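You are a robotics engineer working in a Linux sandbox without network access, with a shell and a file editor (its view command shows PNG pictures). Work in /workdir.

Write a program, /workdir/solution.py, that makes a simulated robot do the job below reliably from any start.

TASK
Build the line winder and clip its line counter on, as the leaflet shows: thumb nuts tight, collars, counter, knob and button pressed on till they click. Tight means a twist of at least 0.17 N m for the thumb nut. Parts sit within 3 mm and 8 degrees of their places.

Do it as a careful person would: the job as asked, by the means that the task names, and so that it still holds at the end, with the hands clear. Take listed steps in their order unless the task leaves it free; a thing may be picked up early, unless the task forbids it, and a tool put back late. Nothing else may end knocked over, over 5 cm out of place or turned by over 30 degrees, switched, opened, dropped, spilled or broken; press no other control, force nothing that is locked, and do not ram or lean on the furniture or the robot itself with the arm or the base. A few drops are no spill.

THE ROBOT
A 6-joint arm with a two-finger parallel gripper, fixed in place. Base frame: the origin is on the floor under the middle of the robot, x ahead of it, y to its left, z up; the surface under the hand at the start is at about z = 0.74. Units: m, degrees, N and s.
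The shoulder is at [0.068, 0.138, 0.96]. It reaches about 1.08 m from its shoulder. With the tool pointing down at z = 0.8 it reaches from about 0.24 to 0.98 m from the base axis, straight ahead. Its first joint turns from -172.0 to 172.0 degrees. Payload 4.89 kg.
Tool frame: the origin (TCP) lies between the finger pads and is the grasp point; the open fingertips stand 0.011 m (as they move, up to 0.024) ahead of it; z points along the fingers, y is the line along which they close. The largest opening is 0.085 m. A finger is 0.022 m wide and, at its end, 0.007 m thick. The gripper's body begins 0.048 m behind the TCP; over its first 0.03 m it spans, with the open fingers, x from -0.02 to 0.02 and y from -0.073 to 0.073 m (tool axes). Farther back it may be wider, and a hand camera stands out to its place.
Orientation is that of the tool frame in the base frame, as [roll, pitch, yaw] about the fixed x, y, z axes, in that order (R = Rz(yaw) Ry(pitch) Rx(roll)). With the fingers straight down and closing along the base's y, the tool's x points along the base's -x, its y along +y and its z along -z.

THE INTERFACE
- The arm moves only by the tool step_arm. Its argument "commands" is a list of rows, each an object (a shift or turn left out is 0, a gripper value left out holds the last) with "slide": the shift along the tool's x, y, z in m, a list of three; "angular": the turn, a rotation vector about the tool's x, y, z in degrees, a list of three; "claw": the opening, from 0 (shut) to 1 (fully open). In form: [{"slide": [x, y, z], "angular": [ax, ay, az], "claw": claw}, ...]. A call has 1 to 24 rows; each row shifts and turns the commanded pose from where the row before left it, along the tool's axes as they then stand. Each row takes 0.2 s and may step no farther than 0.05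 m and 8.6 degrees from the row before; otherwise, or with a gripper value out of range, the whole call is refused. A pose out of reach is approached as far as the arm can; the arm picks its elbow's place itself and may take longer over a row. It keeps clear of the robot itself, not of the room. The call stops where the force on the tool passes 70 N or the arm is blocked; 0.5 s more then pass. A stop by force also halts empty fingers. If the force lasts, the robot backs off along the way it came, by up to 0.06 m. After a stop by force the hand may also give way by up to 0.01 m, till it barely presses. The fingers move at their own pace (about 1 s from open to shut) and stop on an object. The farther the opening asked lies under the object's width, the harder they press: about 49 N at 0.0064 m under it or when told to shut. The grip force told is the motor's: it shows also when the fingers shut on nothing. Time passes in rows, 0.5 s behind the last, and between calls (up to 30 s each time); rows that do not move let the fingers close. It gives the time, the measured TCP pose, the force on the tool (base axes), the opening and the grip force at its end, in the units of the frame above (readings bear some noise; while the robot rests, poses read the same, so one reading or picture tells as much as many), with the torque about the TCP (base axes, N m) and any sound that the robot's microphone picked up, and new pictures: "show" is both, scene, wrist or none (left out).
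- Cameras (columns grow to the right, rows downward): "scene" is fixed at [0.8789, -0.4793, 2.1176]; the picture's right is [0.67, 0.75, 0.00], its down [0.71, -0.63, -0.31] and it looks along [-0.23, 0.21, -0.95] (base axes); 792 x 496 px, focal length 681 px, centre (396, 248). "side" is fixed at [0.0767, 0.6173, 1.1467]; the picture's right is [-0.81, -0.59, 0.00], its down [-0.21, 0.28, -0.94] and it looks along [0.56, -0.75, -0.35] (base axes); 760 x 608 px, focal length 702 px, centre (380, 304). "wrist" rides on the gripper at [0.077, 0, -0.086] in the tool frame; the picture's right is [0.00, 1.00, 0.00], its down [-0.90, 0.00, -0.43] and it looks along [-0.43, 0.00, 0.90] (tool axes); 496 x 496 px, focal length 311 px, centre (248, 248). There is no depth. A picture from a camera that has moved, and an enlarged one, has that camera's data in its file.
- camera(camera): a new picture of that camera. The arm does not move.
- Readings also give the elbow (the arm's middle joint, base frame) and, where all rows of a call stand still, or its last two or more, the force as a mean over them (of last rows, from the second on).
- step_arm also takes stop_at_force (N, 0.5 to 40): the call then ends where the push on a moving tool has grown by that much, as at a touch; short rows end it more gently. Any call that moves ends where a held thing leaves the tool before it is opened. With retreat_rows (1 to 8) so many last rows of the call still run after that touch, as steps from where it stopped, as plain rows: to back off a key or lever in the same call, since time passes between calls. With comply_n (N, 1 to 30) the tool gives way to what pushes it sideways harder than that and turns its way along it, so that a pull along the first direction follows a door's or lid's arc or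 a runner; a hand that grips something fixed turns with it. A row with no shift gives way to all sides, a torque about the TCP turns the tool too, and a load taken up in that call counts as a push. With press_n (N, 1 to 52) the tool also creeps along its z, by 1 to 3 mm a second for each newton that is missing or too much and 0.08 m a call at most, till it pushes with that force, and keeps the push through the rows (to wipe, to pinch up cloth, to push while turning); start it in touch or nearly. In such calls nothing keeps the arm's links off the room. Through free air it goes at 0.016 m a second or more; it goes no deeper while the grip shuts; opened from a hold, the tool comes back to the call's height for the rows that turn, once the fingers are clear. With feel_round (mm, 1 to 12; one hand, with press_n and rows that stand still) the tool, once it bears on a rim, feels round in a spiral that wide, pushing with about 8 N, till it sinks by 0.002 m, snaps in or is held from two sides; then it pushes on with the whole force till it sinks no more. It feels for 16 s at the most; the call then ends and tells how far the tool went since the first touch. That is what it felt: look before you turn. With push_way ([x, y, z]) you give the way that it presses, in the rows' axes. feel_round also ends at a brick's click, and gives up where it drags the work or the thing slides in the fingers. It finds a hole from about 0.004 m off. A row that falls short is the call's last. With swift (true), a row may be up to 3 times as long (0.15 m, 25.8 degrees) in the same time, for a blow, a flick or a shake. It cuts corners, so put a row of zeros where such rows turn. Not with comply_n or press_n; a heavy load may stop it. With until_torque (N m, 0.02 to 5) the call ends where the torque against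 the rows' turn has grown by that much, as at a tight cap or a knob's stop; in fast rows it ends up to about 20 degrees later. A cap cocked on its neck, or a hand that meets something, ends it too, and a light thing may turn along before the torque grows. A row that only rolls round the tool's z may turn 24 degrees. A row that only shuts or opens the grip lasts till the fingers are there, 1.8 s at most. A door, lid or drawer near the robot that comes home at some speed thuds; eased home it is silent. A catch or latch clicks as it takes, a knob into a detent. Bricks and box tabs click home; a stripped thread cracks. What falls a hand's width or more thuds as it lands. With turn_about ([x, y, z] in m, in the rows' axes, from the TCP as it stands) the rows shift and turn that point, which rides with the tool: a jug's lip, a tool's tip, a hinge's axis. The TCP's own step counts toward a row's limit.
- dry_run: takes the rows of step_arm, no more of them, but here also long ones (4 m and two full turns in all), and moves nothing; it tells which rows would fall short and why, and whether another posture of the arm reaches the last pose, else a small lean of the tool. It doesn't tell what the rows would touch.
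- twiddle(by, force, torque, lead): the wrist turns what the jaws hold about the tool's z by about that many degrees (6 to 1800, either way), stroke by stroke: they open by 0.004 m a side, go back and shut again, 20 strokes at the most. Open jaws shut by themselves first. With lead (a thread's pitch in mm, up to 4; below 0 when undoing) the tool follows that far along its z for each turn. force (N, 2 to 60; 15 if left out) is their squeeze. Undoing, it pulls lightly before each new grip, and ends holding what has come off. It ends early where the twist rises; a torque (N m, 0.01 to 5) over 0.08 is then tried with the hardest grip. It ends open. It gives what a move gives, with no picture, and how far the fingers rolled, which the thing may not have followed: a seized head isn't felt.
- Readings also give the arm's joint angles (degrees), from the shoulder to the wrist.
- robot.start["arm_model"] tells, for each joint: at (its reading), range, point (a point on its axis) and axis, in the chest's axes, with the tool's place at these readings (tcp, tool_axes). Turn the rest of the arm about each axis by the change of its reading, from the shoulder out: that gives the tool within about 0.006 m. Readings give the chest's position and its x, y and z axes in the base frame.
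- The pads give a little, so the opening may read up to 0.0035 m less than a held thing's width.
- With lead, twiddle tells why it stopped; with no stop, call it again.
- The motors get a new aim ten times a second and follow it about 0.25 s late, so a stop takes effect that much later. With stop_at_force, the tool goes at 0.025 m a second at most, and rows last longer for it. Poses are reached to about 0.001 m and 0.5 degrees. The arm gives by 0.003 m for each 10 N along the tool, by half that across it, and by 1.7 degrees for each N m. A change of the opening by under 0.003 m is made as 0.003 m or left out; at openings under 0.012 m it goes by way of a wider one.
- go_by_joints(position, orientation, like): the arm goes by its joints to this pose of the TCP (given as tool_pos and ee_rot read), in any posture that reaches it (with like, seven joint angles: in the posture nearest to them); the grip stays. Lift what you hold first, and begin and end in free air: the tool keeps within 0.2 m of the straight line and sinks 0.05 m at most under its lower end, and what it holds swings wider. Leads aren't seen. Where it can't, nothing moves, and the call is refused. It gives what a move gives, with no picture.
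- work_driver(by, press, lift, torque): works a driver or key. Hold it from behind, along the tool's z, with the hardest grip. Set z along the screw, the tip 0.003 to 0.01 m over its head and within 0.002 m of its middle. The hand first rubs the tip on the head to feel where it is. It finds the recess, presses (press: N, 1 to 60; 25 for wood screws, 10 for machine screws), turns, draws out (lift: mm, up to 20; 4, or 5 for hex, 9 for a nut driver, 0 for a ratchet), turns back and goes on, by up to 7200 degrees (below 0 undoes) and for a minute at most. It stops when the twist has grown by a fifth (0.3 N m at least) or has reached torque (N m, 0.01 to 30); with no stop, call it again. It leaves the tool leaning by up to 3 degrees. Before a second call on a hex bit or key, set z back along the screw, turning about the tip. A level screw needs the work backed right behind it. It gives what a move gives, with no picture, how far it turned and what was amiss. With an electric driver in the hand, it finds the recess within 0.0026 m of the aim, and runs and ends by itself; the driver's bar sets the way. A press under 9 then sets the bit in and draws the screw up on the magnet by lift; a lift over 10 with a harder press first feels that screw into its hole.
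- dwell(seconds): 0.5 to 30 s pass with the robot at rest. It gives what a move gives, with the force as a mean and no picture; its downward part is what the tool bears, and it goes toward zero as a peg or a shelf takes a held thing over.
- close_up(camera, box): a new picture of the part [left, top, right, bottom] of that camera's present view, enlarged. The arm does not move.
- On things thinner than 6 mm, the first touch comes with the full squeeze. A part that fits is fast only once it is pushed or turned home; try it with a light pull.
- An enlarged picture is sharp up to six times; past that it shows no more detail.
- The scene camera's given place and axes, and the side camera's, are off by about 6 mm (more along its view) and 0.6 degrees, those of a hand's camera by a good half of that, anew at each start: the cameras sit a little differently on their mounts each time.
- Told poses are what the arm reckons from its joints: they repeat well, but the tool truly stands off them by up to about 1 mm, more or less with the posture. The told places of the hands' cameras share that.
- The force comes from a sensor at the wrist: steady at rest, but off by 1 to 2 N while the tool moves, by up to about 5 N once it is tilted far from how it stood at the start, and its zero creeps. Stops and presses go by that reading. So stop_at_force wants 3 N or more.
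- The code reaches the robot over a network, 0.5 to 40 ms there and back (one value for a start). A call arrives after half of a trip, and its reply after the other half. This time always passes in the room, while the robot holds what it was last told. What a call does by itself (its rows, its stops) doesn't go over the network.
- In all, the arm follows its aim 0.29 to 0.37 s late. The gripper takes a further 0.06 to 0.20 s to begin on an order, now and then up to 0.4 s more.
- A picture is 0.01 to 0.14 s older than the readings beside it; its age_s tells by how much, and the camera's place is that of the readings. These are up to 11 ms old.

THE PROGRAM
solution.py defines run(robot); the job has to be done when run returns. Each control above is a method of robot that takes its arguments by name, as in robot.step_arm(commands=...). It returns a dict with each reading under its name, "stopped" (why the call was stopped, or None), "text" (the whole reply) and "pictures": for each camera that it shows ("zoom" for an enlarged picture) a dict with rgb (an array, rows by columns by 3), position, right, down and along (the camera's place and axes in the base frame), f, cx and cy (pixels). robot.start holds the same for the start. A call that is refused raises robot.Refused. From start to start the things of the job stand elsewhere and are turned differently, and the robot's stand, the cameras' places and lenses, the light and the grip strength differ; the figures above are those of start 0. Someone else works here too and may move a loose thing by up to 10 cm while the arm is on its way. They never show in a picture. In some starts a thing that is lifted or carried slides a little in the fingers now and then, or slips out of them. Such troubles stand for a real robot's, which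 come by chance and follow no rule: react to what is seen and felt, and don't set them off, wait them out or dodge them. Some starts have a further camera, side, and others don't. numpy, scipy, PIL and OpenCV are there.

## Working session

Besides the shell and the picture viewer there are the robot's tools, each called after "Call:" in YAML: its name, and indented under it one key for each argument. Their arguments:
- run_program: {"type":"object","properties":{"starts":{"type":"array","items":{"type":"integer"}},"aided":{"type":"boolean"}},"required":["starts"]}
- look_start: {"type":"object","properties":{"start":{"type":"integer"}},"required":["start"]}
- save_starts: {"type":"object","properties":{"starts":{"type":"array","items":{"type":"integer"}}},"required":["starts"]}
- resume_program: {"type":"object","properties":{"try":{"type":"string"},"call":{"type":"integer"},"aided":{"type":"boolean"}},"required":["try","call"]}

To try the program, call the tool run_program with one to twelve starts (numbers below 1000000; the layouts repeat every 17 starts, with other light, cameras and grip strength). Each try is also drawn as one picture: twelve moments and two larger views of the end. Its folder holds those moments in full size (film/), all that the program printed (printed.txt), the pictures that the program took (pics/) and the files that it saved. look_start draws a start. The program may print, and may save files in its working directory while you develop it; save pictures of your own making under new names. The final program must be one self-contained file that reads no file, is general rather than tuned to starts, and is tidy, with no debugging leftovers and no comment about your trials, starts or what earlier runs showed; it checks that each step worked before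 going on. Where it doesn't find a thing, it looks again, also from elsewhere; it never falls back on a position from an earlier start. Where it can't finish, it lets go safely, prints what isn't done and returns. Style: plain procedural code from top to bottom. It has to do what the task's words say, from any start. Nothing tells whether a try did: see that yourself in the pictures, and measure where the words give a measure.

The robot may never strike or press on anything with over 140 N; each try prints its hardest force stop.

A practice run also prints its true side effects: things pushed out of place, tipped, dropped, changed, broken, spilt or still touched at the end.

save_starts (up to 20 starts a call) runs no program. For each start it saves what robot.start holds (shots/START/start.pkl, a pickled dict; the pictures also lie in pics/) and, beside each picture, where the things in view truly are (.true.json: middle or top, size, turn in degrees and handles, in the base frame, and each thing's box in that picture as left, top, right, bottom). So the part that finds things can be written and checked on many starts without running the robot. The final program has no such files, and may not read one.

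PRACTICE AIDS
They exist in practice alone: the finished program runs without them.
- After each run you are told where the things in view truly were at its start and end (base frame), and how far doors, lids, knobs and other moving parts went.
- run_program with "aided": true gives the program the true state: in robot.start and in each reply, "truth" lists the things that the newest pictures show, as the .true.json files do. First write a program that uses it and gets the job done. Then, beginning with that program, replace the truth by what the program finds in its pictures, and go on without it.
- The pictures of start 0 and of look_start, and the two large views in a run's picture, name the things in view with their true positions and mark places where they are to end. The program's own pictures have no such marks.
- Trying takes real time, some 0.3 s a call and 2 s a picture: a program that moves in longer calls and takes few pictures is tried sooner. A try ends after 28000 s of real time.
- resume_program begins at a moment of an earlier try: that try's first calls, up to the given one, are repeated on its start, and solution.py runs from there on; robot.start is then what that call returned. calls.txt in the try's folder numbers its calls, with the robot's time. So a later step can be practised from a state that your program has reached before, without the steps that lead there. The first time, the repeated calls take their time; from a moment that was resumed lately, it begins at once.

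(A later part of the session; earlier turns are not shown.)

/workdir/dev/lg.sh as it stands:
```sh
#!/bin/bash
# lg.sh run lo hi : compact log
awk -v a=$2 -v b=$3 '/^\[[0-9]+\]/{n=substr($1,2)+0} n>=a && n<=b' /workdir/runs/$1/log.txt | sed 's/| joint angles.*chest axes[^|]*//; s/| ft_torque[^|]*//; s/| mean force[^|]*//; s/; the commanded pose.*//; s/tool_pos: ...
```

Call:
run_program:
  starts: [104,105,106,107,108,109,110,111,112,113,115,120]

```text
start 104: the program ran to its end; ended at 1455 s after 793 calls; force stops 0; side effects: none; picture: runs/026_start104/film.png
truly, at the start (base frame, m): axle upright middle [0.505, 0.613, 0.777], turned 125.0 degrees; brake hub middle [0.919, 0.077, 0.768], turned 45.0 degrees; felt washer middle [0.953, 0.043, 0.764], turned 45.0 degrees; braid spool middle [0.85, 0.112, 0.79], turned 45.0 degrees; brass spacer middle [0.869, 0.031, 0.756], turned 45.0 degrees; drive disc middle [0.333, 0.383, 0.769], turned -45.0 degrees; empty take-up spool middle [0.288, 0.47, 0.773], turned -45.0 degrees; counter rail middle [0.596, -0.085, 0.752], turned 47.0 degrees; counter shoe middle [0.559, 0.117, 0.751], turned 26.0 degrees; line guide middle [0.375, 0.491, 0.779], turned -45.0 degrees; tool block middle [0.394, 0.272, 0.747], turned 145.0 degrees; axle collar middle [0.904, -0.005, 0.759], turned 45.0 degrees; shaft collar middle [0.37, 0.419, 0.757], turned -45.0 degrees; clip-on line counter middle [0.733, 0.219, 0.758], turned -89.0 degrees; thumb nut middle [0.679, 0.15, 0.747], turned 126.0 degrees; thumb nut middle [0.282, 0.268, 0.747], turned 86.0 degrees
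truly, at the end (base frame, m): axle upright middle [0.602, 0.306, 0.787], turned -138.0 degrees; brake hub middle [0.575, 0.334, 0.807], turned 45.0 degrees; felt washer middle [0.582, 0.327, 0.808], turned 45.0 degrees; braid spool middle [0.604, 0.305, 0.807], turned 45.0 degrees; brass spacer middle [0.629, 0.279, 0.807], turned -135.0 degrees; drive disc middle [0.481, 0.375, 0.787], turned -45.0 degrees; empty take-up spool middle [0.458, 0.352, 0.787], turned -45.0 degrees; counter rail middle [0.573, 0.204, 0.762], turned -45.0 degrees; counter shoe middle [0.568, 0.199, 0.775], turned -44.0 degrees; line guide middle [0.478, 0.292, 0.783], turned -45.0 degrees; tool block middle [0.535, 0.43, 0.819], turned 135.0 degrees; axle collar middle [0.641, 0.267, 0.808], turned 45.0 degrees; shaft collar middle [0.433, 0.328, 0.788], turned -45.0 degrees; clip-on line counter middle [0.574, 0.205, 0.804], turned -44.0 degrees; thumb nut middle [0.61, 0.168, 0.771], turned 121.0 degrees; thumb nut middle [0.526, 0.303, 0.765], turned 69.0 degrees
mounted 20

start 105: the program ran to its end; ended at 1377 s after 742 calls; force stops 0; side effects: none; picture: runs/026_start105/film.png
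truly, at the start (base frame, m): axle upright middle [0.363, 0.6, 0.777], turned 138.0 degrees; brake hub middle [0.884, 0.112, 0.768], turned 45.0 degrees; felt washer middle [0.918, 0.078, 0.764], turned 45.0 degrees; braid spool middle [0.815, 0.147, 0.79], turned 45.0 degrees; brass spacer middle [0.834, 0.066, 0.756], turned 45.0 degrees; drive disc middle [0.298, 0.418, 0.769], turned -45.0 degrees; empty take-up spool middle [0.253, 0.505, 0.773], turned -45.0 degrees; counter rail middle [0.539, 0.075, 0.752], turned -10.0 degrees; counter shoe middle [0.867, 0.358, 0.751], turned -58.0 degrees; line guide middle [0.339, 0.526, 0.779], turned -45.0 degrees; tool block middle [0.493, 0.549, 0.747], turned 78.0 degrees; axle collar middle [0.869, 0.031, 0.759], turned 45.0 degrees; shaft collar middle [0.334, 0.455, 0.757], turned -45.0 degrees; clip-on line counter middle [0.751, 0.051, 0.758], turned -174.0 degrees; thumb nut middle [0.237, 0.252, 0.747], turned -170.0 degrees; thumb nut middle [0.341, 0.298, 0.747], turned 89.0 degrees
truly, at the end (base frame, m): axle upright middle [0.567, 0.342, 0.787], turned 55.0 degrees; brake hub middle [0.54, 0.369, 0.807], turned 45.0 degrees; felt washer middle [0.547, 0.362, 0.807], turned 45.0 degrees; braid spool middle [0.569, 0.34, 0.807], turned 45.0 degrees; brass spacer middle [0.594, 0.315, 0.807], turned 45.0 degrees; drive disc middle [0.445, 0.41, 0.787], turned -45.0 degrees; empty take-up spool middle [0.423, 0.387, 0.787], turned -45.0 degrees; counter rail middle [0.537, 0.24, 0.762], turned -45.0 degrees; counter shoe middle [0.532, 0.235, 0.775], turned -45.0 degrees; line guide middle [0.443, 0.326, 0.783], turned -45.0 degrees; tool block middle [0.5, 0.465, 0.819], turned -45.0 degrees; axle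 collar middle [0.606, 0.302, 0.808], turned 45.0 degrees; shaft collar middle [0.398, 0.363, 0.788], turned -45.0 degrees; clip-on line counter middle [0.538, 0.24, 0.804], turned -45.0 degrees; thumb nut middle [0.491, 0.338, 0.765], turned 169.0 degrees; thumb nut middle [0.5, 0.278, 0.771], turned 80.0 degrees
mounted 20

start 106: the program ran to its end; ended at 1581 s after 799 calls; force stops 0; side effects: none; picture: runs/026_start106/film.png
truly, at the start (base frame, m): axle upright middle [0.442, 0.67, 0.777], turned 136.0 degrees; brake hub middle [0.955, 0.183, 0.768], turned 45.0 degrees; felt washer middle [0.989, 0.149, 0.764], turned 45.0 degrees; braid spool middle [0.885, 0.218, 0.79], turned 45.0 degrees; brass spacer middle [0.904, 0.137, 0.756], turned 45.0 degrees; drive disc middle [0.368, 0.489, 0.769], turned -45.0 degrees; empty take-up spool middle [0.324, 0.576, 0.773], turned -45.0 degrees; counter rail middle [0.756, 0.107, 0.752], turned -131.0 degrees; counter shoe middle [0.494, 0.216, 0.751], turned 163.0 degrees; line guide middle [0.41, 0.597, 0.779], turned -45.0 degrees; tool block middle [0.409, 0.4, 0.747], turned 101.0 degrees; axle collar middle [0.94, 0.101, 0.759], turned 45.0 degrees; shaft collar middle [0.405, 0.525, 0.757], turned -45.0 degrees; clip-on line counter middle [0.823, 0.053, 0.758], turned -163.0 degrees; thumb nut middle [0.789, 0.26, 0.747], turned 161.0 degrees; thumb nut middle [0.733, 0.225, 0.747], turned 136.0 degrees
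truly, at the end (base frame, m): axle upright middle [0.637, 0.413, 0.787], turned 154.0 degrees; brake hub middle [0.61, 0.44, 0.807], turned 45.0 degrees; felt washer middle [0.617, 0.433, 0.807], turned -135.0 degrees; braid spool middle [0.639, 0.411, 0.807], turned 45.0 degrees; brass spacer middle [0.664, 0.386, 0.807], turned 45.0 degrees; drive disc middle [0.516, 0.481, 0.787], turned -45.0 degrees; empty take-up spool middle [0.493, 0.458, 0.787], turned -45.0 degrees; counter rail middle [0.608, 0.311, 0.762], turned 135.0 degrees; counter shoe middle [0.603, 0.306, 0.775], turned -45.0 degrees; line guide middle [0.513, 0.397, 0.783], turned -45.0 degrees; tool block middle [0.571, 0.536, 0.819], turned -45.0 degrees; axle collar middle [0.677, 0.374, 0.808], turned 45.0 degrees; shaft collar middle [0.469, 0.434, 0.788], turned -45.0 degrees; clip-on line counter middle [0.609, 0.311, 0.804], turned -45.0 degrees; thumb nut middle [0.571, 0.349, 0.771], turned 169.0 degrees; thumb nut middle [0.641, 0.488, 0.765], turned 116.0 degrees
mounted 20

start 107: the program ran to its end; ended at 1380 s after 723 calls; force stops 0; side effects: none; picture: runs/026_start107/film.png
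truly, at the start (base frame, m): axle upright middle [0.403, 0.621, 0.777], turned 135.0 degrees; brake hub middle [0.919, 0.147, 0.768], turned 45.0 degrees; felt washer middle [0.953, 0.113, 0.764], turned 45.0 degrees; braid spool middle [0.85, 0.182, 0.79], turned 45.0 degrees; brass spacer middle [0.869, 0.101, 0.756], turned 45.0 degrees; drive disc middle [0.333, 0.453, 0.769], turned -45.0 degrees; empty take-up spool middle [0.289, 0.54, 0.773], turned -45.0 degrees; counter rail middle [0.507, 0.028, 0.752], turned 40.0 degrees; counter shoe middle [0.923, 0.296, 0.751], turned 21.0 degrees; line guide middle [0.375, 0.561, 0.779], turned -45.0 degrees; tool block middle [0.51, 0.725, 0.747], turned 112.0 degrees; axle collar middle [0.904, 0.066, 0.759], turned 45.0 degrees; shaft collar middle [0.37, 0.49, 0.757], turned -45.0 degrees; clip-on line counter middle [0.842, 0.038, 0.758], turned 11.0 degrees; thumb nut middle [0.775, 0.301, 0.747], turned 143.0 degrees; thumb nut middle [0.467, 0.296, 0.747], turned -154.0 degrees
truly, at the end (base frame, m): axle upright middle [0.602, 0.377, 0.787], turned -150.0 degrees; brake hub middle [0.575, 0.405, 0.807], turned 45.0 degrees; felt washer middle [0.582, 0.398, 0.807], turned 45.0 degrees; braid spool middle [0.604, 0.376, 0.807], turned 45.0 degrees; brass spacer middle [0.629, 0.35, 0.807], turned 45.0 degrees; drive disc middle [0.481, 0.445, 0.788], turned -45.0 degrees; empty take-up spool middle [0.458, 0.423, 0.787], turned -45.0 degrees; counter rail middle [0.573, 0.276, 0.762], turned -45.0 degrees; counter shoe middle [0.568, 0.27, 0.775], turned -45.0 degrees; line guide middle [0.478, 0.362, 0.783], turned -45.0 degrees; tool block middle [0.536, 0.5, 0.819], turned -45.0 degrees; axle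 collar middle [0.641, 0.338, 0.808], turned 45.0 degrees; shaft collar middle [0.434, 0.398, 0.788], turned -45.0 degrees; clip-on line counter middle [0.574, 0.276, 0.804], turned -45.0 degrees; thumb nut middle [0.61, 0.238, 0.771], turned 138.0 degrees; thumb nut middle [0.526, 0.373, 0.765], turned -160.0 degrees
mounted 20

start 108: the program ran to its end; ended at 1449 s after 796 calls; force stops 0; side effects: none; picture: runs/026_start108/film.png
truly, at the start (base frame, m): axle upright middle [0.538, 0.77, 0.777], turned 130.0 degrees; brake hub middle [0.99, 0.218, 0.768], turned 45.0 degrees; felt washer middle [1.024, 0.184, 0.764], turned 45.0 degrees; braid spool middle [0.921, 0.253, 0.79], turned 45.0 degrees; brass spacer middle [0.94, 0.172, 0.756], turned 45.0 degrees; drive disc middle [0.404, 0.524, 0.769], turned -45.0 degrees; empty take-up spool middle [0.359, 0.611, 0.773], turned -45.0 degrees; counter rail middle [0.624, 0.102, 0.752], turned -31.0 degrees; counter shoe middle [1.009, 0.393, 0.751], turned 74.0 degrees; line guide middle [0.445, 0.632, 0.779], turned -45.0 degrees; tool block middle [0.459, 0.298, 0.747], turned -88.0 degrees; axle collar middle [0.975, 0.137, 0.759], turned 45.0 degrees; shaft collar middle [0.44, 0.561, 0.757], turned -45.0 degrees; clip-on line counter middle [0.749, 0.132, 0.758], turned -10.0 degrees; thumb nut middle [0.861, 0.334, 0.747], turned 138.0 degrees; thumb nut middle [0.715, 0.255, 0.747], turned -21.0 degrees
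truly, at the end (base frame, m): axle upright middle [0.673, 0.449, 0.787], turned -164.0 degrees; brake hub middle [0.645, 0.476, 0.808], turned -135.0 degrees; felt washer middle [0.652, 0.469, 0.807], turned -135.0 degrees; braid spool middle [0.674, 0.447, 0.807], turned 45.0 degrees; brass spacer middle [0.7, 0.421, 0.808], turned 45.0 degrees; drive disc middle [0.552, 0.516, 0.787], turned -45.0 degrees; empty take-up spool middle [0.529, 0.493, 0.787], turned -45.0 degrees; counter rail middle [0.644, 0.346, 0.762], turned -45.0 degrees; counter shoe middle [0.639, 0.341, 0.775], turned -45.0 degrees; line guide middle [0.549, 0.432, 0.783], turned -45.0 degrees; tool block middle [0.606, 0.571, 0.819], turned 135.0 degrees; axle collar middle [0.712, 0.409, 0.808], turned -135.0 degrees; shaft collar middle [0.504, 0.469, 0.788], turned -45.0 degrees; clip-on line counter middle [0.645, 0.347, 0.804], turned -45.0 degrees; thumb nut middle [0.606, 0.384, 0.771], turned 162.0 degrees; thumb nut middle [0.676, 0.523, 0.765], turned -21.0 degrees
mounted 20

start 109: the program ran to its end; ended at 1481 s after 801 calls; force stops 0; side effects: none; picture: runs/026_start109/film.png
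truly, at the start (base frame, m): axle upright middle [0.484, 0.711, 0.777], turned 145.0 degrees; brake hub middle [0.955, 0.183, 0.768], turned 45.0 degrees; felt washer middle [0.989, 0.149, 0.764], turned 45.0 degrees; braid spool middle [0.885, 0.218, 0.79], turned 45.0 degrees; brass spacer middle [0.904, 0.137, 0.756], turned 45.0 degrees; drive disc middle [0.368, 0.489, 0.769], turned -45.0 degrees; empty take-up spool middle [0.324, 0.576, 0.773], turned -45.0 degrees; counter rail middle [0.762, 0.256, 0.752], turned 100.0 degrees; counter shoe middle [0.639, 0.116, 0.751], turned -47.0 degrees; line guide middle [0.41, 0.597, 0.779], turned -45.0 degrees; tool block middle [0.387, 0.253, 0.747], turned -120.0 degrees; axle collar middle [0.94, 0.101, 0.759], turned 45.0 degrees; shaft collar middle [0.405, 0.525, 0.757], turned -45.0 degrees; clip-on line counter middle [0.959, 0.295, 0.758], turned 20.0 degrees; thumb nut middle [0.548, 0.17, 0.747], turned 147.0 degrees; thumb nut middle [0.436, 0.4, 0.747], turned -93.0 degrees
truly, at the end (base frame, m): axle upright middle [0.637, 0.413, 0.787], turned -145.0 degrees; brake hub middle [0.61, 0.44, 0.807], turned 45.0 degrees; felt washer middle [0.617, 0.433, 0.807], turned -135.0 degrees; braid spool middle [0.639, 0.411, 0.807], turned 45.0 degrees; brass spacer middle [0.664, 0.385, 0.807], turned 45.0 degrees; drive disc middle [0.516, 0.481, 0.788], turned -45.0 degrees; empty take-up spool middle [0.493, 0.458, 0.787], turned -45.0 degrees; counter rail middle [0.608, 0.311, 0.762], turned 135.0 degrees; counter shoe middle [0.603, 0.306, 0.775], turned -45.0 degrees; line guide middle [0.513, 0.398, 0.783], turned -45.0 degrees; tool block middle [0.57, 0.536, 0.819], turned 135.0 degrees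; axle collar middle [0.677, 0.373, 0.808], turned 45.0 degrees; shaft collar middle [0.469, 0.434, 0.788], turned -45.0 degrees; clip-on line counter middle [0.609, 0.312, 0.804], turned -45.0 degrees; thumb nut middle [0.571, 0.349, 0.771], turned 169.0 degrees; thumb nut middle [0.561, 0.409, 0.765], turned -105.0 degrees
mounted 20

start 110: the program ran to its end; ended at 1253 s after 703 calls; force stops 0; side effects: none; picture: runs/026_start110/film.png
truly, at the start (base frame, m): axle upright middle [0.472, 0.568, 0.777], turned 134.0 degrees; brake hub middle [0.99, 0.077, 0.768], turned 45.0 degrees; felt washer middle [1.024, 0.043, 0.764], turned 45.0 degrees; braid spool middle [0.921, 0.112, 0.79], turned 45.0 degrees; brass spacer middle [0.94, 0.031, 0.756], turned 45.0 degrees; drive disc middle [0.404, 0.383, 0.769], turned -45.0 degrees; empty take-up spool middle [0.359, 0.47, 0.773], turned -45.0 degrees; counter rail middle [0.708, -0.119, 0.752], turned 119.0 degrees; counter shoe middle [0.836, 0.216, 0.751], turned 165.0 degrees; line guide middle [0.445, 0.491, 0.779], turned -45.0 degrees; tool block middle [0.392, 0.287, 0.747], turned 30.0 degrees; axle collar middle [0.975, -0.005, 0.759], turned 45.0 degrees; shaft collar middle [0.44, 0.419, 0.757], turned -45.0 degrees; clip-on line counter middle [0.608, 0.056, 0.758], turned 160.0 degrees; thumb nut middle [0.771, 0.001, 0.747], turned -150.0 degrees; thumb nut middle [0.495, 0.279, 0.747], turned 75.0 degrees
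truly, at the end (base frame, m): axle upright middle [0.672, 0.306, 0.787], turned -144.0 degrees; brake hub middle [0.645, 0.334, 0.808], turned -135.0 degrees; felt washer middle [0.652, 0.326, 0.808], turned -135.0 degrees; braid spool middle [0.674, 0.305, 0.807], turned 45.0 degrees; brass spacer middle [0.699, 0.279, 0.808], turned 45.0 degrees; drive disc middle [0.552, 0.375, 0.788], turned -45.0 degrees; empty take-up spool middle [0.529, 0.352, 0.787], turned -45.0 degrees; counter rail middle [0.643, 0.205, 0.762], turned 135.0 degrees; counter shoe middle [0.638, 0.2, 0.775], turned -45.0 degrees; line guide middle [0.548, 0.291, 0.783], turned -45.0 degrees; tool block middle [0.606, 0.429, 0.819], turned -45.0 degrees; axle collar middle [0.712, 0.267, 0.808], turned 45.0 degrees; shaft collar middle [0.504, 0.328, 0.788], turned -45.0 degrees; clip-on line counter middle [0.644, 0.206, 0.804], turned -45.0 degrees; thumb nut middle [0.676, 0.382, 0.765], turned -146.0 degrees; thumb nut middle [0.597, 0.303, 0.765], turned 64.0 degrees
mounted 20

start 111: the program ran to its end; ended at 1300 s after 697 calls; force stops 0; side effects: none; picture: runs/026_start111/film.png
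truly, at the start (base frame, m): axle upright middle [0.526, 0.596, 0.777], turned 152.0 degrees; brake hub middle [0.955, 0.041, 0.768], turned 45.0 degrees; felt washer middle [0.989, 0.007, 0.764], turned 45.0 degrees; braid spool middle [0.885, 0.076, 0.79], turned 45.0 degrees; brass spacer middle [0.904, -0.005, 0.756], turned 45.0 degrees; drive disc middle [0.368, 0.347, 0.769], turned -45.0 degrees; empty take-up spool middle [0.324, 0.434, 0.773], turned -45.0 degrees; counter rail middle [0.631, -0.14, 0.752], turned -56.0 degrees; counter shoe middle [0.495, 0.147, 0.751], turned -16.0 degrees; line guide middle [0.41, 0.455, 0.779], turned -45.0 degrees; tool block middle [0.272, 0.195, 0.747], turned -148.0 degrees; axle collar middle [0.94, -0.04, 0.759], turned 45.0 degrees; shaft collar middle [0.405, 0.384, 0.757], turned -45.0 degrees; clip-on line counter middle [0.688, -0.034, 0.758], turned -65.0 degrees; thumb nut middle [0.48, 0.001, 0.747], turned -125.0 degrees; thumb nut middle [0.463, 0.201, 0.747], turned -34.0 degrees
truly, at the end (base frame, m): axle upright middle [0.637, 0.271, 0.787], turned -145.0 degrees; brake hub middle [0.61, 0.299, 0.807], turned 45.0 degrees; felt washer middle [0.617, 0.291, 0.808], turned -135.0 degrees; braid spool middle [0.639, 0.27, 0.807], turned 45.0 degrees; brass spacer middle [0.664, 0.244, 0.807], turned 45.0 degrees; drive disc middle [0.516, 0.339, 0.788], turned -45.0 degrees; empty take-up spool middle [0.493, 0.317, 0.787], turned -45.0 degrees; counter rail middle [0.608, 0.169, 0.762], turned -45.0 degrees; counter shoe middle [0.603, 0.164, 0.775], turned -45.0 degrees; line guide middle [0.513, 0.256, 0.783], turned -45.0 degrees; tool block middle [0.571, 0.394, 0.819], turned -45.0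 degrees; axle collar middle [0.677, 0.232, 0.808], turned 45.0 degrees; shaft collar middle [0.469, 0.292, 0.788], turned -45.0 degrees; clip-on line counter middle [0.608, 0.169, 0.804], turned -45.0 degrees; thumb nut middle [0.646, 0.132, 0.771], turned -114.0 degrees; thumb nut middle [0.561, 0.267, 0.765], turned -30.0 degrees
mounted 20

start 112: the program ran to its end; ended at 1376 s after 709 calls; force stops 0; side effects: none; picture: runs/026_start112/film.png
truly, at the start (base frame, m): axle upright middle [0.422, 0.572, 0.777], turned 127.0 degrees; brake hub middle [0.919, 0.077, 0.768], turned 45.0 degrees; felt washer middle [0.953, 0.043, 0.764], turned 45.0 degrees; braid spool middle [0.85, 0.112, 0.79], turned 45.0 degrees; brass spacer middle [0.869, 0.031, 0.756], turned 45.0 degrees; drive disc middle [0.333, 0.383, 0.769], turned -45.0 degrees; empty take-up spool middle [0.288, 0.47, 0.773], turned -45.0 degrees; counter rail middle [0.691, 0.189, 0.752], turned -124.0 degrees; counter shoe middle [0.723, 0.051, 0.751], turned 85.0 degrees; line guide middle [0.375, 0.491, 0.779], turned -45.0 degrees; tool block middle [0.471, 0.203, 0.747], turned -59.0 degrees; axle collar middle [0.904, -0.005, 0.759], turned 45.0 degrees; shaft collar middle [0.37, 0.419, 0.757], turned -45.0 degrees; clip-on line counter middle [0.937, 0.22, 0.758], turned -53.0 degrees; thumb nut middle [0.491, 0.486, 0.747], turned -50.0 degrees; thumb nut middle [0.532, 0.012, 0.747], turned -79.0 degrees
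truly, at the end (base frame, m): axle upright middle [0.602, 0.306, 0.787], turned -142.0 degrees; brake hub middle [0.575, 0.334, 0.807], turned 45.0 degrees; felt washer middle [0.582, 0.327, 0.807], turned 45.0 degrees; braid spool middle [0.604, 0.305, 0.807], turned 45.0 degrees; brass spacer middle [0.629, 0.279, 0.807], turned 45.0 degrees; drive disc middle [0.481, 0.375, 0.787], turned -45.0 degrees; empty take-up spool middle [0.458, 0.352, 0.787], turned -45.0 degrees; counter rail middle [0.573, 0.205, 0.762], turned -45.0 degrees; counter shoe middle [0.568, 0.199, 0.775], turned -45.0 degrees; line guide middle [0.478, 0.291, 0.783], turned -45.0 degrees; tool block middle [0.535, 0.429, 0.819], turned -45.0 degrees; axle collar middle [0.641, 0.267, 0.808], turned 45.0 degrees; shaft collar middle [0.433, 0.328, 0.788], turned -45.0 degrees; clip-on line counter middle [0.574, 0.205, 0.804], turned -45.0 degrees; thumb nut middle [0.526, 0.303, 0.765], turned -1.0 degrees; thumb nut middle [0.61, 0.168, 0.771], turned -69.0 degrees
mounted 20

start 113: the program ran to its end; ended at 1258 s after 699 calls; force stops 0; side effects: none; picture: runs/026_start113/film.png
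truly, at the start (base frame, m): axle upright middle [0.853, 0.222, 0.777], turned 97.0 degrees; brake hub middle [0.804, -0.496, 0.768], turned 0.0 degrees; felt washer middle [0.804, -0.544, 0.764], turned 0.0 degrees; braid spool middle [0.78, -0.422, 0.79], turned 0.0 degrees; brass spacer middle [0.736, -0.493, 0.756], turned 0.0 degrees; drive disc middle [0.606, 0.135, 0.769], turned -90.0 degrees; empty take-up spool middle [0.636, 0.228, 0.773], turned -90.0 degrees; counter rail middle [0.445, -0.269, 0.752], turned -15.0 degrees; counter shoe middle [0.987, -0.438, 0.751], turned -88.0 degrees; line guide middle [0.712, 0.182, 0.779], turned -90.0 degrees; tool block middle [0.508, 0.155, 0.747], turned -168.0 degrees; axle collar middle [0.736, -0.543, 0.759], turned 0.0 degrees; shaft collar middle [0.658, 0.135, 0.757], turned -90.0 degrees; clip-on line counter middle [0.543, -0.475, 0.758], turned 74.0 degrees; thumb nut middle [0.743, -0.26, 0.747], turned -98.0 degrees; thumb nut middle [0.564, -0.035, 0.747], turned -162.0 degrees
truly, at the end (base frame, m): axle upright middle [0.743, -0.108, 0.787], turned 160.0 degrees; brake hub middle [0.743, -0.07, 0.808], turned 0.0 degrees; felt washer middle [0.743, -0.08, 0.808], turned -180.0 degrees; braid spool middle [0.743, -0.111, 0.807], turned -180.0 degrees; brass spacer middle [0.743, -0.147, 0.807], turned 0.0 degrees; drive disc middle [0.705, 0.025, 0.787], turned -90.0 degrees; empty take-up spool middle [0.673, 0.025, 0.787], turned -90.0 degrees; counter rail middle [0.65, -0.161, 0.762], turned -90.0 degrees; counter shoe middle [0.642, -0.161, 0.775], turned -90.0 degrees; line guide middle [0.644, -0.032, 0.783], turned -90.0 degrees; tool block middle [0.782, 0.025, 0.819], turned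 90.0 degrees; axle collar middle [0.743, -0.164, 0.808], turned 0.0 degrees; shaft collar middle [0.638, 0.025, 0.788], turned -90.0 degrees; clip-on line counter middle [0.65, -0.161, 0.804], turned -90.0 degrees; thumb nut middle [0.65, -0.213, 0.771], turned -103.0 degrees; thumb nut middle [0.798, -0.058, 0.765], turned 160.0 degrees
mounted 20

start 115: the program ran to its end; ended at 1318 s after 716 calls; force stops 0; side effects: none; picture: runs/026_start115/film.png
truly, at the start (base frame, m): axle upright middle [0.47, 0.548, 0.777], turned 135.0 degrees; brake hub middle [0.99, 0.077, 0.768], turned 45.0 degrees; felt washer middle [1.024, 0.043, 0.764], turned 45.0 degrees; braid spool middle [0.921, 0.112, 0.79], turned 45.0 degrees; brass spacer middle [0.94, 0.031, 0.756], turned 45.0 degrees; drive disc middle [0.404, 0.383, 0.769], turned -45.0 degrees; empty take-up spool middle [0.359, 0.47, 0.773], turned -45.0 degrees; counter rail middle [0.847, -0.046, 0.752], turned -4.0 degrees; counter shoe middle [0.745, 0.063, 0.751], turned 58.0 degrees; line guide middle [0.445, 0.491, 0.779], turned -45.0 degrees; tool block middle [0.347, 0.281, 0.747], turned -70.0 degrees; axle collar middle [0.975, -0.005, 0.759], turned 45.0 degrees; shaft collar middle [0.44, 0.419, 0.757], turned -45.0 degrees; clip-on line counter middle [0.699, 0.139, 0.768], turned 22.0 degrees; thumb nut middle [0.623, 0.025, 0.747], turned -73.0 degrees; thumb nut middle [0.689, -0.03, 0.747], turned 76.0 degrees
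truly, at the end (base frame, m): axle upright middle [0.673, 0.307, 0.787], turned -124.0 degrees; brake hub middle [0.646, 0.334, 0.807], turned -135.0 degrees; felt washer middle [0.653, 0.327, 0.807], turned -135.0 degrees; braid spool middle [0.675, 0.305, 0.807], turned 45.0 degrees; brass spacer middle [0.7, 0.28, 0.807], turned 45.0 degrees; drive disc middle [0.551, 0.375, 0.788], turned -45.0 degrees; empty take-up spool middle [0.529, 0.352, 0.787], turned -45.0 degrees; counter rail middle [0.643, 0.205, 0.762], turned -45.0 degrees; counter shoe middle [0.639, 0.2, 0.775], turned -45.0 degrees; line guide middle [0.549, 0.292, 0.783], turned -45.0 degrees; tool block middle [0.606, 0.429, 0.819], turned 135.0 degrees; axle collar middle [0.713, 0.267, 0.808], turned 45.0 degrees; shaft collar middle [0.504, 0.328, 0.788], turned -45.0 degrees; clip-on line counter middle [0.644, 0.206, 0.804], turned -45.0 degrees; thumb nut middle [0.606, 0.243, 0.771], turned -47.0 degrees; thumb nut middle [0.681, 0.168, 0.771], turned 87.0 degrees
mounted 20

start 120: the program ran to its end; ended at 1435 s after 774 calls; force stops 0; side effects: none; picture: runs/026_start120/film.png
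truly, at the start (base frame, m): axle upright middle [0.43, 0.597, 0.777], turned 136.0 degrees; brake hub middle [0.955, 0.112, 0.768], turned 45.0 degrees; felt washer middle [0.989, 0.078, 0.764], turned 45.0 degrees; braid spool middle [0.885, 0.147, 0.79], turned 45.0 degrees; brass spacer middle [0.904, 0.066, 0.756], turned 45.0 degrees; drive disc middle [0.368, 0.418, 0.769], turned -45.0 degrees; empty take-up spool middle [0.324, 0.505, 0.773], turned -45.0 degrees; counter rail middle [0.654, -0.014, 0.752], turned 180.0 degrees; counter shoe middle [0.711, 0.069, 0.751], turned 118.0 degrees; line guide middle [0.41, 0.526, 0.779], turned -45.0 degrees; tool block middle [0.421, 0.24, 0.747], turned -126.0 degrees; axle collar middle [0.94, 0.031, 0.759], turned 45.0 degrees; shaft collar middle [0.405, 0.455, 0.757], turned -45.0 degrees; clip-on line counter middle [0.613, 0.16, 0.758], turned 89.0 degrees; thumb nut middle [0.48, 0.159, 0.747], turned -68.0 degrees; thumb nut middle [0.6, 0.066, 0.747], turned -32.0 degrees
truly, at the end (base frame, m): axle upright middle [0.637, 0.342, 0.787], turned -149.0 degrees; brake hub middle [0.61, 0.369, 0.807], turned 45.0 degrees; felt washer middle [0.617, 0.362, 0.808], turned -135.0 degrees; braid spool middle [0.639, 0.34, 0.807], turned 45.0 degrees; brass spacer middle [0.664, 0.315, 0.808], turned 45.0 degrees; drive disc middle [0.516, 0.41, 0.788], turned -45.0 degrees; empty take-up spool middle [0.493, 0.388, 0.787], turned -45.0 degrees; counter rail middle [0.609, 0.24, 0.762], turned 135.0 degrees; counter shoe middle [0.604, 0.235, 0.775], turned -45.0 degrees; line guide middle [0.513, 0.327, 0.783], turned -45.0 degrees; tool block middle [0.571, 0.465, 0.819], turned 135.0 degrees;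 axle collar middle [0.676, 0.302, 0.808], turned 45.0 degrees; shaft collar middle [0.469, 0.363, 0.788], turned -45.0 degrees; clip-on line counter middle [0.61, 0.241, 0.804], turned -45.0 degrees; thumb nut middle [0.641, 0.417, 0.765], turned -74.0 degrees; thumb nut middle [0.646, 0.203, 0.771], turned -41.0 degrees
mounted 20
```

```bash
cd /workdir; for d in runs/026_start*; do echo "$(basename $d): LOST $(grep -c LOST $d/say.txt) slid $(grep -c '\] slid' $d/say.txt) early $(grep -c 'early' $d/say.txt) forget $(grep -c forget $d/say.txt) shove $(grep -c shove $d/say.txt) snaps $(grep -v '^##' $d/log.txt | grep -c snap) thud $(grep -v '^##' $d/log.txt | grep -c thud) crack $(grep -c crack $d/log.txt) torque $(grep -B2 'DONE thumb' $d/say.txt | grep '   turn' | sed -E 's/.*turn ([0-9]+) .*measured one \[[^,]*,[^,]*, ([-0-9.]*)\].*/\1:\2/' | tr '\n' ' ')"; done; grep -h "LOST" runs/026_start*/say.txt | cut -c1-60; grep -h "seated" runs/026_start*/say.txt | sed -E 's/^\[[0-9]+\] seated (.*) fit ([0-9.]+) .*/\1 \2/' | awk '{f=$NF; $NF=""; if(!($0 in m)||f<m[$0])m[$0]=f} END{for(k in m)printf "%s%s; ",k,m[k]}'
```

```text
026_start104: LOST 4 slid 2 early 0 forget 5 shove 0 snaps 5 thud 0 crack 0 torque 1:-0.31 1:-0.21 1:-0.2 1:-0.16 
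026_start105: LOST 1 slid 1 early 0 forget 1 shove 0 snaps 5 thud 0 crack 0 torque 1:-0.25 11:-0.17 1:-0.18 1:-0.22 
026_start106: LOST 4 slid 0 early 0 forget 6 shove 2 snaps 5 thud 0 crack 0 torque 1:-0.3 1:-0.22 1:-0.21 1:-0.16 
026_start107: LOST 1 slid 2 early 0 forget 2 shove 0 snaps 5 thud 0 crack 0 torque 1:-0.32 1:-0.25 1:-0.21 1:-0.21 
026_start108: LOST 1 slid 0 early 0 forget 3 shove 0 snaps 5 thud 0 crack 0 torque 1:-0.19 13:-0.18 1:-0.24 1:-0.25 
026_start109: LOST 0 slid 3 early 2 forget 1 shove 0 snaps 5 thud 0 crack 0 torque 1:-0.27 1:-0.24 1:-0.2 1:-0.24 
026_start110: LOST 0 slid 0 early 0 forget 0 shove 0 snaps 5 thud 0 crack 0 torque 1:-0.22 1:-0.28 1:-0.23 1:-0.13 
026_start111: LOST 0 slid 0 early 0 forget 0 shove 0 snaps 5 thud 0 crack 0 torque 1:-0.22 1:-0.26 1:-0.23 1:-0.23 
026_start112: LOST 0 slid 0 early 0 forget 1 shove 0 snaps 5 thud 0 crack 0 torque 1:-0.27 1:-0.23 1:-0.2 1:-0.19 
026_start113: LOST 0 slid 0 early 0 forget 0 shove 0 snaps 5 thud 0 crack 0 torque 1:-0.22 1:-0.22 1:-0.19 1:-0.21 
026_start115: LOST 0 slid 0 early 0 forget 2 shove 0 snaps 5 thud 0 crack 0 torque 1:-0.15 1:-0.29 1:-0.28 1:-0.23 
026_start120: LOST 2 slid 0 early 0 forget 3 shove 0 snaps 5 thud 0 crack 0 torque 1:-0.2 3:-0.18 1:-0.17 1:-0.21 
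[306] LOST braid spool time: 671.4 tool_pos: [0.6719, 0.2384
[347] LOST brass spacer time: 748.4 tool_pos: [0.7223, 0.199
[365] LOST brass spacer time: 772.3 tool_pos: [0.6801, 0.230
[651] LOST line counter time: 1250.9 tool_pos: [0.5283, 0.18
[613] LOST line counter time: 1179.0 tool_pos: [0.6926, 0.01
[246] LOST felt washer time: 592.2 tool_pos: [0.9849, 0.1458
[311] LOST brass spacer time: 690.4 tool_pos: [0.8311, 0.231
[358] LOST axle collar time: 752.7 tool_pos: [0.8679, 0.203,
[607] LOST counter shoe time: 1213.3 tool_pos: [0.5255, 0.23
[435] LOST counter rail time: 868.1 tool_pos: [0.5638, 0.117
[362] LOST brass spacer time: 729.8 tool_pos: [0.936, 0.1759
[297] LOST braid spool time: 660.2 tool_pos: [0.8034, 0.2152
[561] LOST thumb nut 4 time: 1084.2 tool_pos: [0.6296, 0.122
thumb nut 1 0.63; speed knob 0.86; braid spool 0.85; thumb nut 2 0.70; axle upright 0.64; thumb nut 3 0.67; line guide 0.92; tool block 0.99; thumb nut 4 0.62; counter rail 0.84; axle collar 0.76; line counter 0.77; take-up spool 0.81; jog button 0.93; shaft collar 0.78; drive disc 0.83; brass spacer 0.83; brake hub 0.93; counter shoe 0.91; felt washer 0.91; 
```

View /workdir/runs/026_start115/film.png

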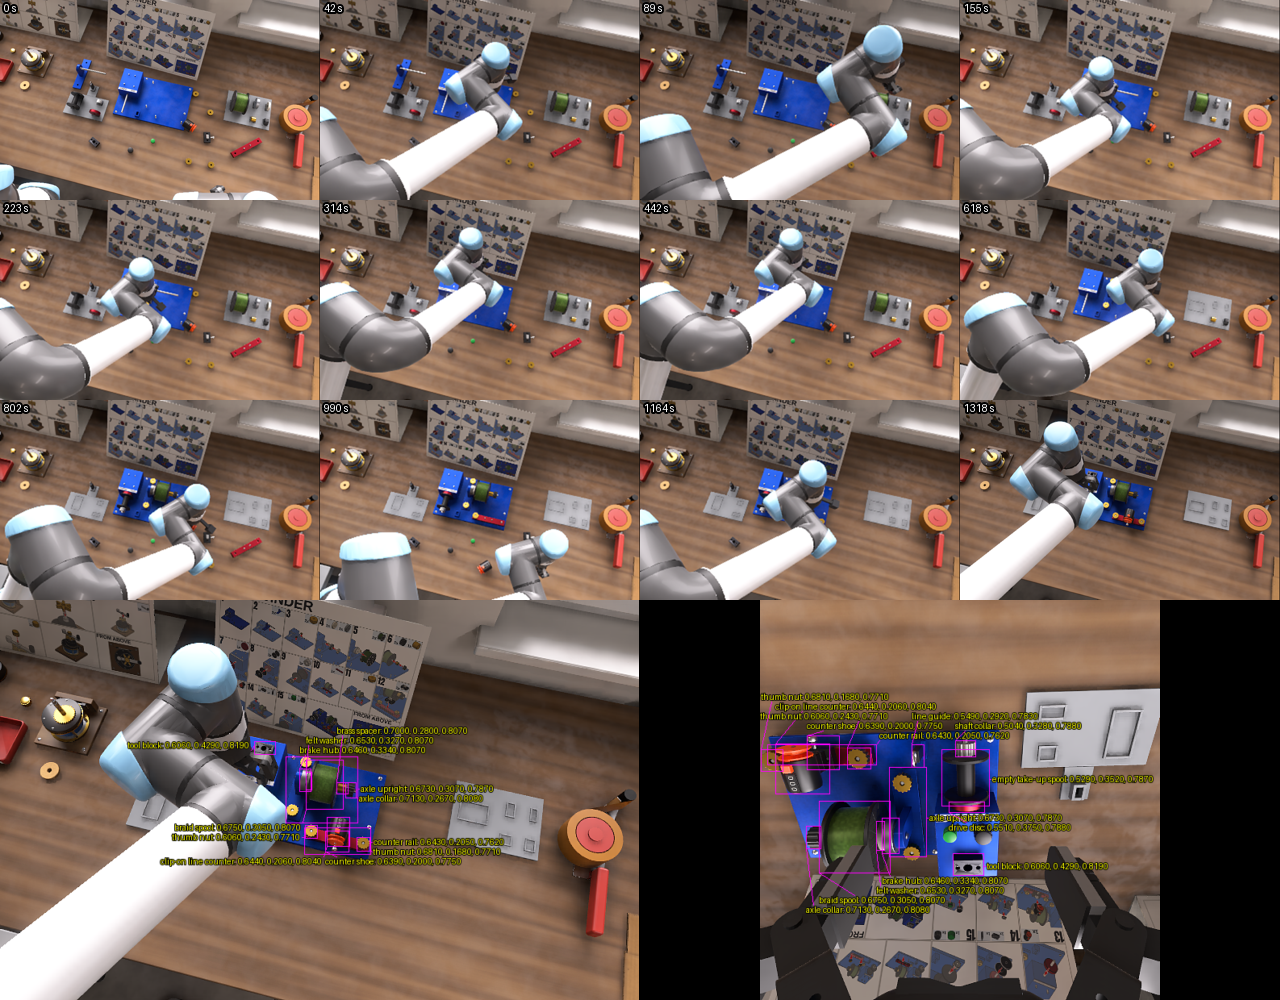

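```bash
cd /workdir; f(){ grep -B$3 "DONE thumb nut $2" runs/026_start$1/say.txt | grep "   turn" | sed 's/: the torque grew by the amount asked; the commanded pose is now the measured one/ TQ/' | cut -c1-130; echo; }; f 105 2 16; f 108 2 8; f 110 4 4; f 115 1 4; f 104 4 4; f 120 2 6
```

```text
[201]    turn 0 -1.1 18 42 False [0.03, 0.04, 0.0] [ 0.1 -0.3 -0.4] 28.8
[202]    turn 0 -1.4 18 42 False [0.02, 0.05, -0.02] [ 0.2 -0.3 -0.3] 28.8
[203]    turn 0 -1.8 18 42 False [-0.02, 0.04, 0.0] [ 0.2  0.1 -0.5] 28.8
[204]    turn 0 -2.1 18 42 False [-0.06, 0.05, 0.0] [ 0.3  0.4 -0.1] 29.6
[206]    turn 1 -2.1 18 42 False [-0.01, 0.03, 0.02] [ 0.1 -0.1 -0.3] 24.0
[210]    turn 2 -2.1 18 42 False [-0.07, 0.11, -0.01] [ 1.  -0.2  0.1] 24.0
[215]    turn 3 -2.1 18 42 False [-0.07, 0.16, 0.01] [ 1.1  0.5 -0.2] 24.0
[221]    turn 4 -2.1 18 42 False [-0.12, 0.21, 0.02] [-1.   3.1 -0.1] 24.0
[227]    turn 5 -2.1 18 42 False [0.0, 0.07, 0.01] [-1.7  2.7 -0.3] 24.0
[231]    turn 6 -2.1 18 42 False [-0.02, 0.11, 0.01] [ 0.4  0.6 -0.8] 24.0
[236]    turn 7 -2.1 18 42 False [-0.15, 0.09, 0.01] [-0.2  0.9 -0.3] 24.0
[242]    turn 8 -2.1 18 42 False [0.02, 0.09, 0.01] [-1.2  2.4 -0.2] 24.0
[246]    turn 9 -2.1 18 42 False [-0.02, 0.14, 0.01] [-1.3  1.4  1.9] 24.0
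[251]    turn 10 -2.1 18 42 False [-0.18, 0.23, 0.07] [-1.2  2.7  2.4] 24.0
[255]    turn 11 -2.1 18 42 stopped in row 5 TQ [-0.08, 0.09, -0.17] [ 0.6  1.2 -0.4] 23.6

[249]    turn 7 -2.0 21 45 False [0.09, -0.12, 0.02] [-0.6 -0.4  0.3] 24.0
[253]    turn 8 -2.0 21 45 False [0.0, -0.07, 0.01] [2.2 3.1 0.3] 24.0
[258]    turn 9 -2.0 21 45 False [0.11, -0.1, 0.02] [-0.4 -0.5  0.1] 23.7
[262]    turn 10 -2.0 21 45 False [0.1, 0.0, 0.01] [ 0.1 -0.4  0.2] 23.7
[268]    turn 11 -2.0 21 45 False [0.04, -0.04, 0.01] [-0.2 -0.2  0.3] 24.0
[273]    turn 12 -2.0 21 45 False [-0.03, -0.15, 0.01] [ 0.3  0.6 -0.3] 24.0
[277]    turn 13 -2.0 21 45 stopped in row 7 TQ [0.16, -0.2, -0.18] [-1.2 -0.3  0.4] 24.0

[545]    turn 0 -0.1 -120.0 120.0 False [0.12, -0.02, -0.02] [-0.1 -0.8  0.9] 28.8
[546]    turn 0 -0.7 -120.0 120.0 stopped in row 5 TQ [0.43, 0.07, -0.16] [ 0.2 -1.7  0.2] 24.0
[552]    turn 1 -0.7 -120.0 120.0 stopped in row 5 TQ [0.17, -0.01, -0.13] [ 0.7 -1.   0.9] 24.0

[135]    turn 0 0.6 -90 33 False [0.02, 0.03, 0.0] [ 0.  -0.2  0. ] 29.7
[139]    turn 0 -0.1 -87 33 stopped in row 6 TQ [-0.02, 0.08, -0.32] [-0.2 -0.1  0.2] 23.9
[144]    turn 1 -0.1 -87 30 stopped in row 3 TQ [0.0, 0.0, -0.15] [0.3 0.  0.2] 23.9

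[610]    turn 0 0.4 -120.0 120.0 False [0.01, -0.17, 0.02] [-1.1 -0.1  0.5] 28.9
[612]    turn 0 -0.3 -120.0 120.0 stopped in row 8 TQ [-0.02, -0.01, -0.07] [0.  0.2 0.7] 23.9
[617]    turn 1 -0.3 -120.0 120.0 stopped in row 4 TQ [-0.03, -0.29, -0.16] [0.5 0.8 1. ] 23.9

[221]    turn 0 -1.7 15 39 False [-0.07, -0.15, -0.02] [-0.9  0.5 -0.4] 28.9
[222]    turn 0 -2.0 15 39 False [-0.13, -0.19, 0.02] [-1.4  0.7  0.2] 29.6
[224]    turn 1 -2.0 15 39 False [-0.13, -0.13, 0.04] [-0.7  0.9 -0.2] 24.1
[229]    turn 2 -2.0 15 39 False [-0.18, -0.21, 0.2] [-0.7  1.   0. ] 24.1
[234]    turn 3 -2.0 15 39 stopped in row 4 TQ [-0.01, -0.2, -0.18] [-0.8  0.4  0.4] 24.1
```

```bash
cd /workdir; cat > solution.py <<'EOF'
def run(robot):
    r = robot.start; print('start', r['ee_rot'], r['ft_torque'])
    r = robot.step_arm(commands=[{"claw": 29/85}]); print('open', r['ee_rot'], r['ft_torque'])
    r = robot.step_arm(commands=[{"claw": 0}]); print('shut', r['ee_rot'], r['ft_torque'])
    out = []
    for k in range(14):
        r = robot.step_arm(commands=[{"angular": [0, 0, 1.0]}]); out.append((r['ee_rot'][2], r['ft_torque'][2]))
        if abs(r['ft_torque'][2]) > 0.42: break
    print(out)
    r = robot.dwell(seconds=2); print('dwell', r['ee_rot'], r['ft_torque'])
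EOF
dev/lg.sh 026_start110 546 553 200 | grep -v '^##' | cut -c1-200
```

```text
[546] s{ 22, 'until_torque': 0.1}    time: 1020.5 | [0.6808, 0.1671, 0.7971] | [-179.9, 0.2, -139.4] | force: [0.2, -1.7, 0.2] | w: 0.024 | gf: 39.4 | stopped in row 5: the torque grew by the amount a
[547] s{ 1}    time: 1021.7 | [0.6808, 0.1671, 0.7971] | [-179.9, 0.2, -139.0] | force: [-0.1, -1.4, 0.6] | w: 0.0288 | gf: 0.0 
[548] s{ 4}    time: 1023.1 | [0.6808, 0.1671, 0.7971] | [-180.0, 0.2, -56.6] | force: [-0.2, -0.7, 0.6] | w: 0.0288 | gf: 0.1 
[549] s{ 1}    time: 1024.0 | [0.68, 0.1663, 0.7937] | [-180.0, 0.2, -56.6] | force: [-0.2, -1.0, 0.7] | w: 0.0288 | gf: 0.0 
[550] s{ 1}    time: 1024.8 | [0.6808, 0.1669, 0.7948] | [-180.0, 0.2, -56.6] | force: [0.4, -0.6, 0.2] | w: 0.0288 | gf: 0.1 
[551] s{ 1}    time: 1025.6 | [0.6798, 0.1666, 0.794] | [180.0, -0.3, -57.1] | force: [-0.5, -1.3, 0.5] | w: 0.0288 | gf: 0.1 
[552] s{ 21, 'until_torque': 0.25}    time: 1027.7 | [0.6809, 0.1671, 0.794] | [-179.8, -0.1, -64.3] | force: [0.7, -1.0, 0.9] | w: 0.024 | gf: 38.7 | stopped in row 5: the torque grew by the amount a
[553] s{ 1}    time: 1029.3 | [0.6809, 0.1671, 0.794] | [-179.8, -0.1, -64.3] | force: [0.1, -1.2, 0.4] | w: 0.0288 | gf: 0.1 
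```

Call:
resume_program:
  try: "026_start110"
  call: 552

```text
start 110: the program ran to its end; ended at 1044 s after 17 calls; force stops 0; side effects: sp nut2 is still touched; picture: runs/027_start110/film.png
truly, at the start (base frame, m): axle upright middle [0.472, 0.568, 0.777], turned 134.0 degrees; brake hub middle [0.99, 0.077, 0.768], turned 45.0 degrees; felt washer middle [1.024, 0.043, 0.764], turned 45.0 degrees; braid spool middle [0.921, 0.112, 0.79], turned 45.0 degrees; brass spacer middle [0.94, 0.031, 0.756], turned 45.0 degrees; drive disc middle [0.404, 0.383, 0.769], turned -45.0 degrees; empty take-up spool middle [0.359, 0.47, 0.773], turned -45.0 degrees; counter rail middle [0.708, -0.119, 0.752], turned 119.0 degrees; counter shoe middle [0.836, 0.216, 0.751], turned 165.0 degrees; line guide middle [0.445, 0.491, 0.779], turned -45.0 degrees; tool block middle [0.392, 0.287, 0.747], turned 30.0 degrees; axle collar middle [0.975, -0.005, 0.759], turned 45.0 degrees; shaft collar middle [0.44, 0.419, 0.757], turned -45.0 degrees; clip-on line counter middle [0.608, 0.056, 0.758], turned 160.0 degrees; thumb nut middle [0.771, 0.001, 0.747], turned -150.0 degrees; thumb nut middle [0.495, 0.279, 0.747], turned 75.0 degrees
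truly, at the end (base frame, m): axle upright middle [0.672, 0.306, 0.787], turned -144.0 degrees; brake hub middle [0.645, 0.334, 0.808], turned -135.0 degrees; felt washer middle [0.652, 0.326, 0.808], turned -135.0 degrees; braid spool middle [0.674, 0.305, 0.807], turned 45.0 degrees; brass spacer middle [0.699, 0.279, 0.808], turned 45.0 degrees; drive disc middle [0.552, 0.375, 0.788], turned -45.0 degrees; empty take-up spool middle [0.529, 0.352, 0.787], turned -45.0 degrees; counter rail middle [0.643, 0.205, 0.762], turned 135.0 degrees; counter shoe middle [0.836, 0.216, 0.751], turned 165.0 degrees; line guide middle [0.445, 0.491, 0.779], turned -45.0 degrees; tool block middle [0.392, 0.287, 0.747], turned 30.0 degrees; axle collar middle [0.712, 0.267, 0.808], turned 45.0 degrees; shaft collar middle [0.504, 0.328, 0.788], turned -45.0 degrees; clip-on line counter middle [0.608, 0.056, 0.758], turned 160.0 degrees; thumb nut middle [0.676, 0.382, 0.765], turned -146.0 degrees; thumb nut middle [0.597, 0.303, 0.765], turned 64.0 degrees
start [-179.8, -0.1, -64.3] [0.17, -0.01, -0.13]
open [-179.8, -0.1, -64.3] [0.18, -0.01, -0.02]
shut [-179.8, -0.1, -64.3] [0.17, -0.13, 0.02]
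[(-64.7, 0.21), (-65.4, 0.23), (-66.6, 0.19), (-67.7, 0.26), (-68.5, 0.3), (-69.6, 0.25), (-70.7, 0.29), (-71.4, 0.34), (-72.6, 0.23), (-73.6, 0.25), (-74.4, 0.26), (-75.5, 0.23), (-76.7, 0.22), (-77.6, 0.26)]
dwell [180.0, -0.1, -78.1] [0.17, 0.05, 0.02]
```

```bash
cd /workdir; grep -B3 "DONE thumb nut 1" runs/026_start110/say.txt | cut -c1-60; cat > solution.py <<'EOF'
def run(robot):
    def nut():
        r = robot.camera(camera="wrist")
        t = [x for x in r["truth"] if x["name"] == "thumb nut" and abs(x["centre"][0] - 0.597) < 0.01]
        return (t[0]["yaw"], t[0]["centre"][2]) if t else None
    r = robot.start; print('start', r['ee_rot'], r['ft_torque'])
    r = robot.step_arm(commands=[{"claw": 29/85}]); print('open', r['ee_rot'], nut())
    r = robot.step_arm(commands=[{"claw": 0}]); print('shut', r['ee_rot'], r['ft_torque'], nut())
    for step, n in ((-4, 14), (4, 22)):
        out = []
        for k in range(n):
            r = robot.step_arm(commands=[{"angular": [0, 0, step]}]); t = nut()
            out.append(f"{r['ee_rot'][2]}/{t and t[0]}:{r['ft_torque'][2]}")
        print(step, ' '.join(out))
    r = robot.dwell(seconds=3); print('dwell', r['ee_rot'], r['ft_torque'], nut())
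    r = robot.step_arm(commands=[{"claw": 29/85}]); print('open', r['ee_rot'], nut())
EOF
```

```text
[137]    turn 0 -0.3 -87 30 stopped in row 6: the torque gre
[143]    turn 1 -0.3 -87 30 stopped in row 7: the torque gre
[147] seated thumb nut 1 fit 0.71 [ 0.26 -0.23  1.28] [-0.09
[147] DONE thumb nut 1 265.0 cpu 43
```

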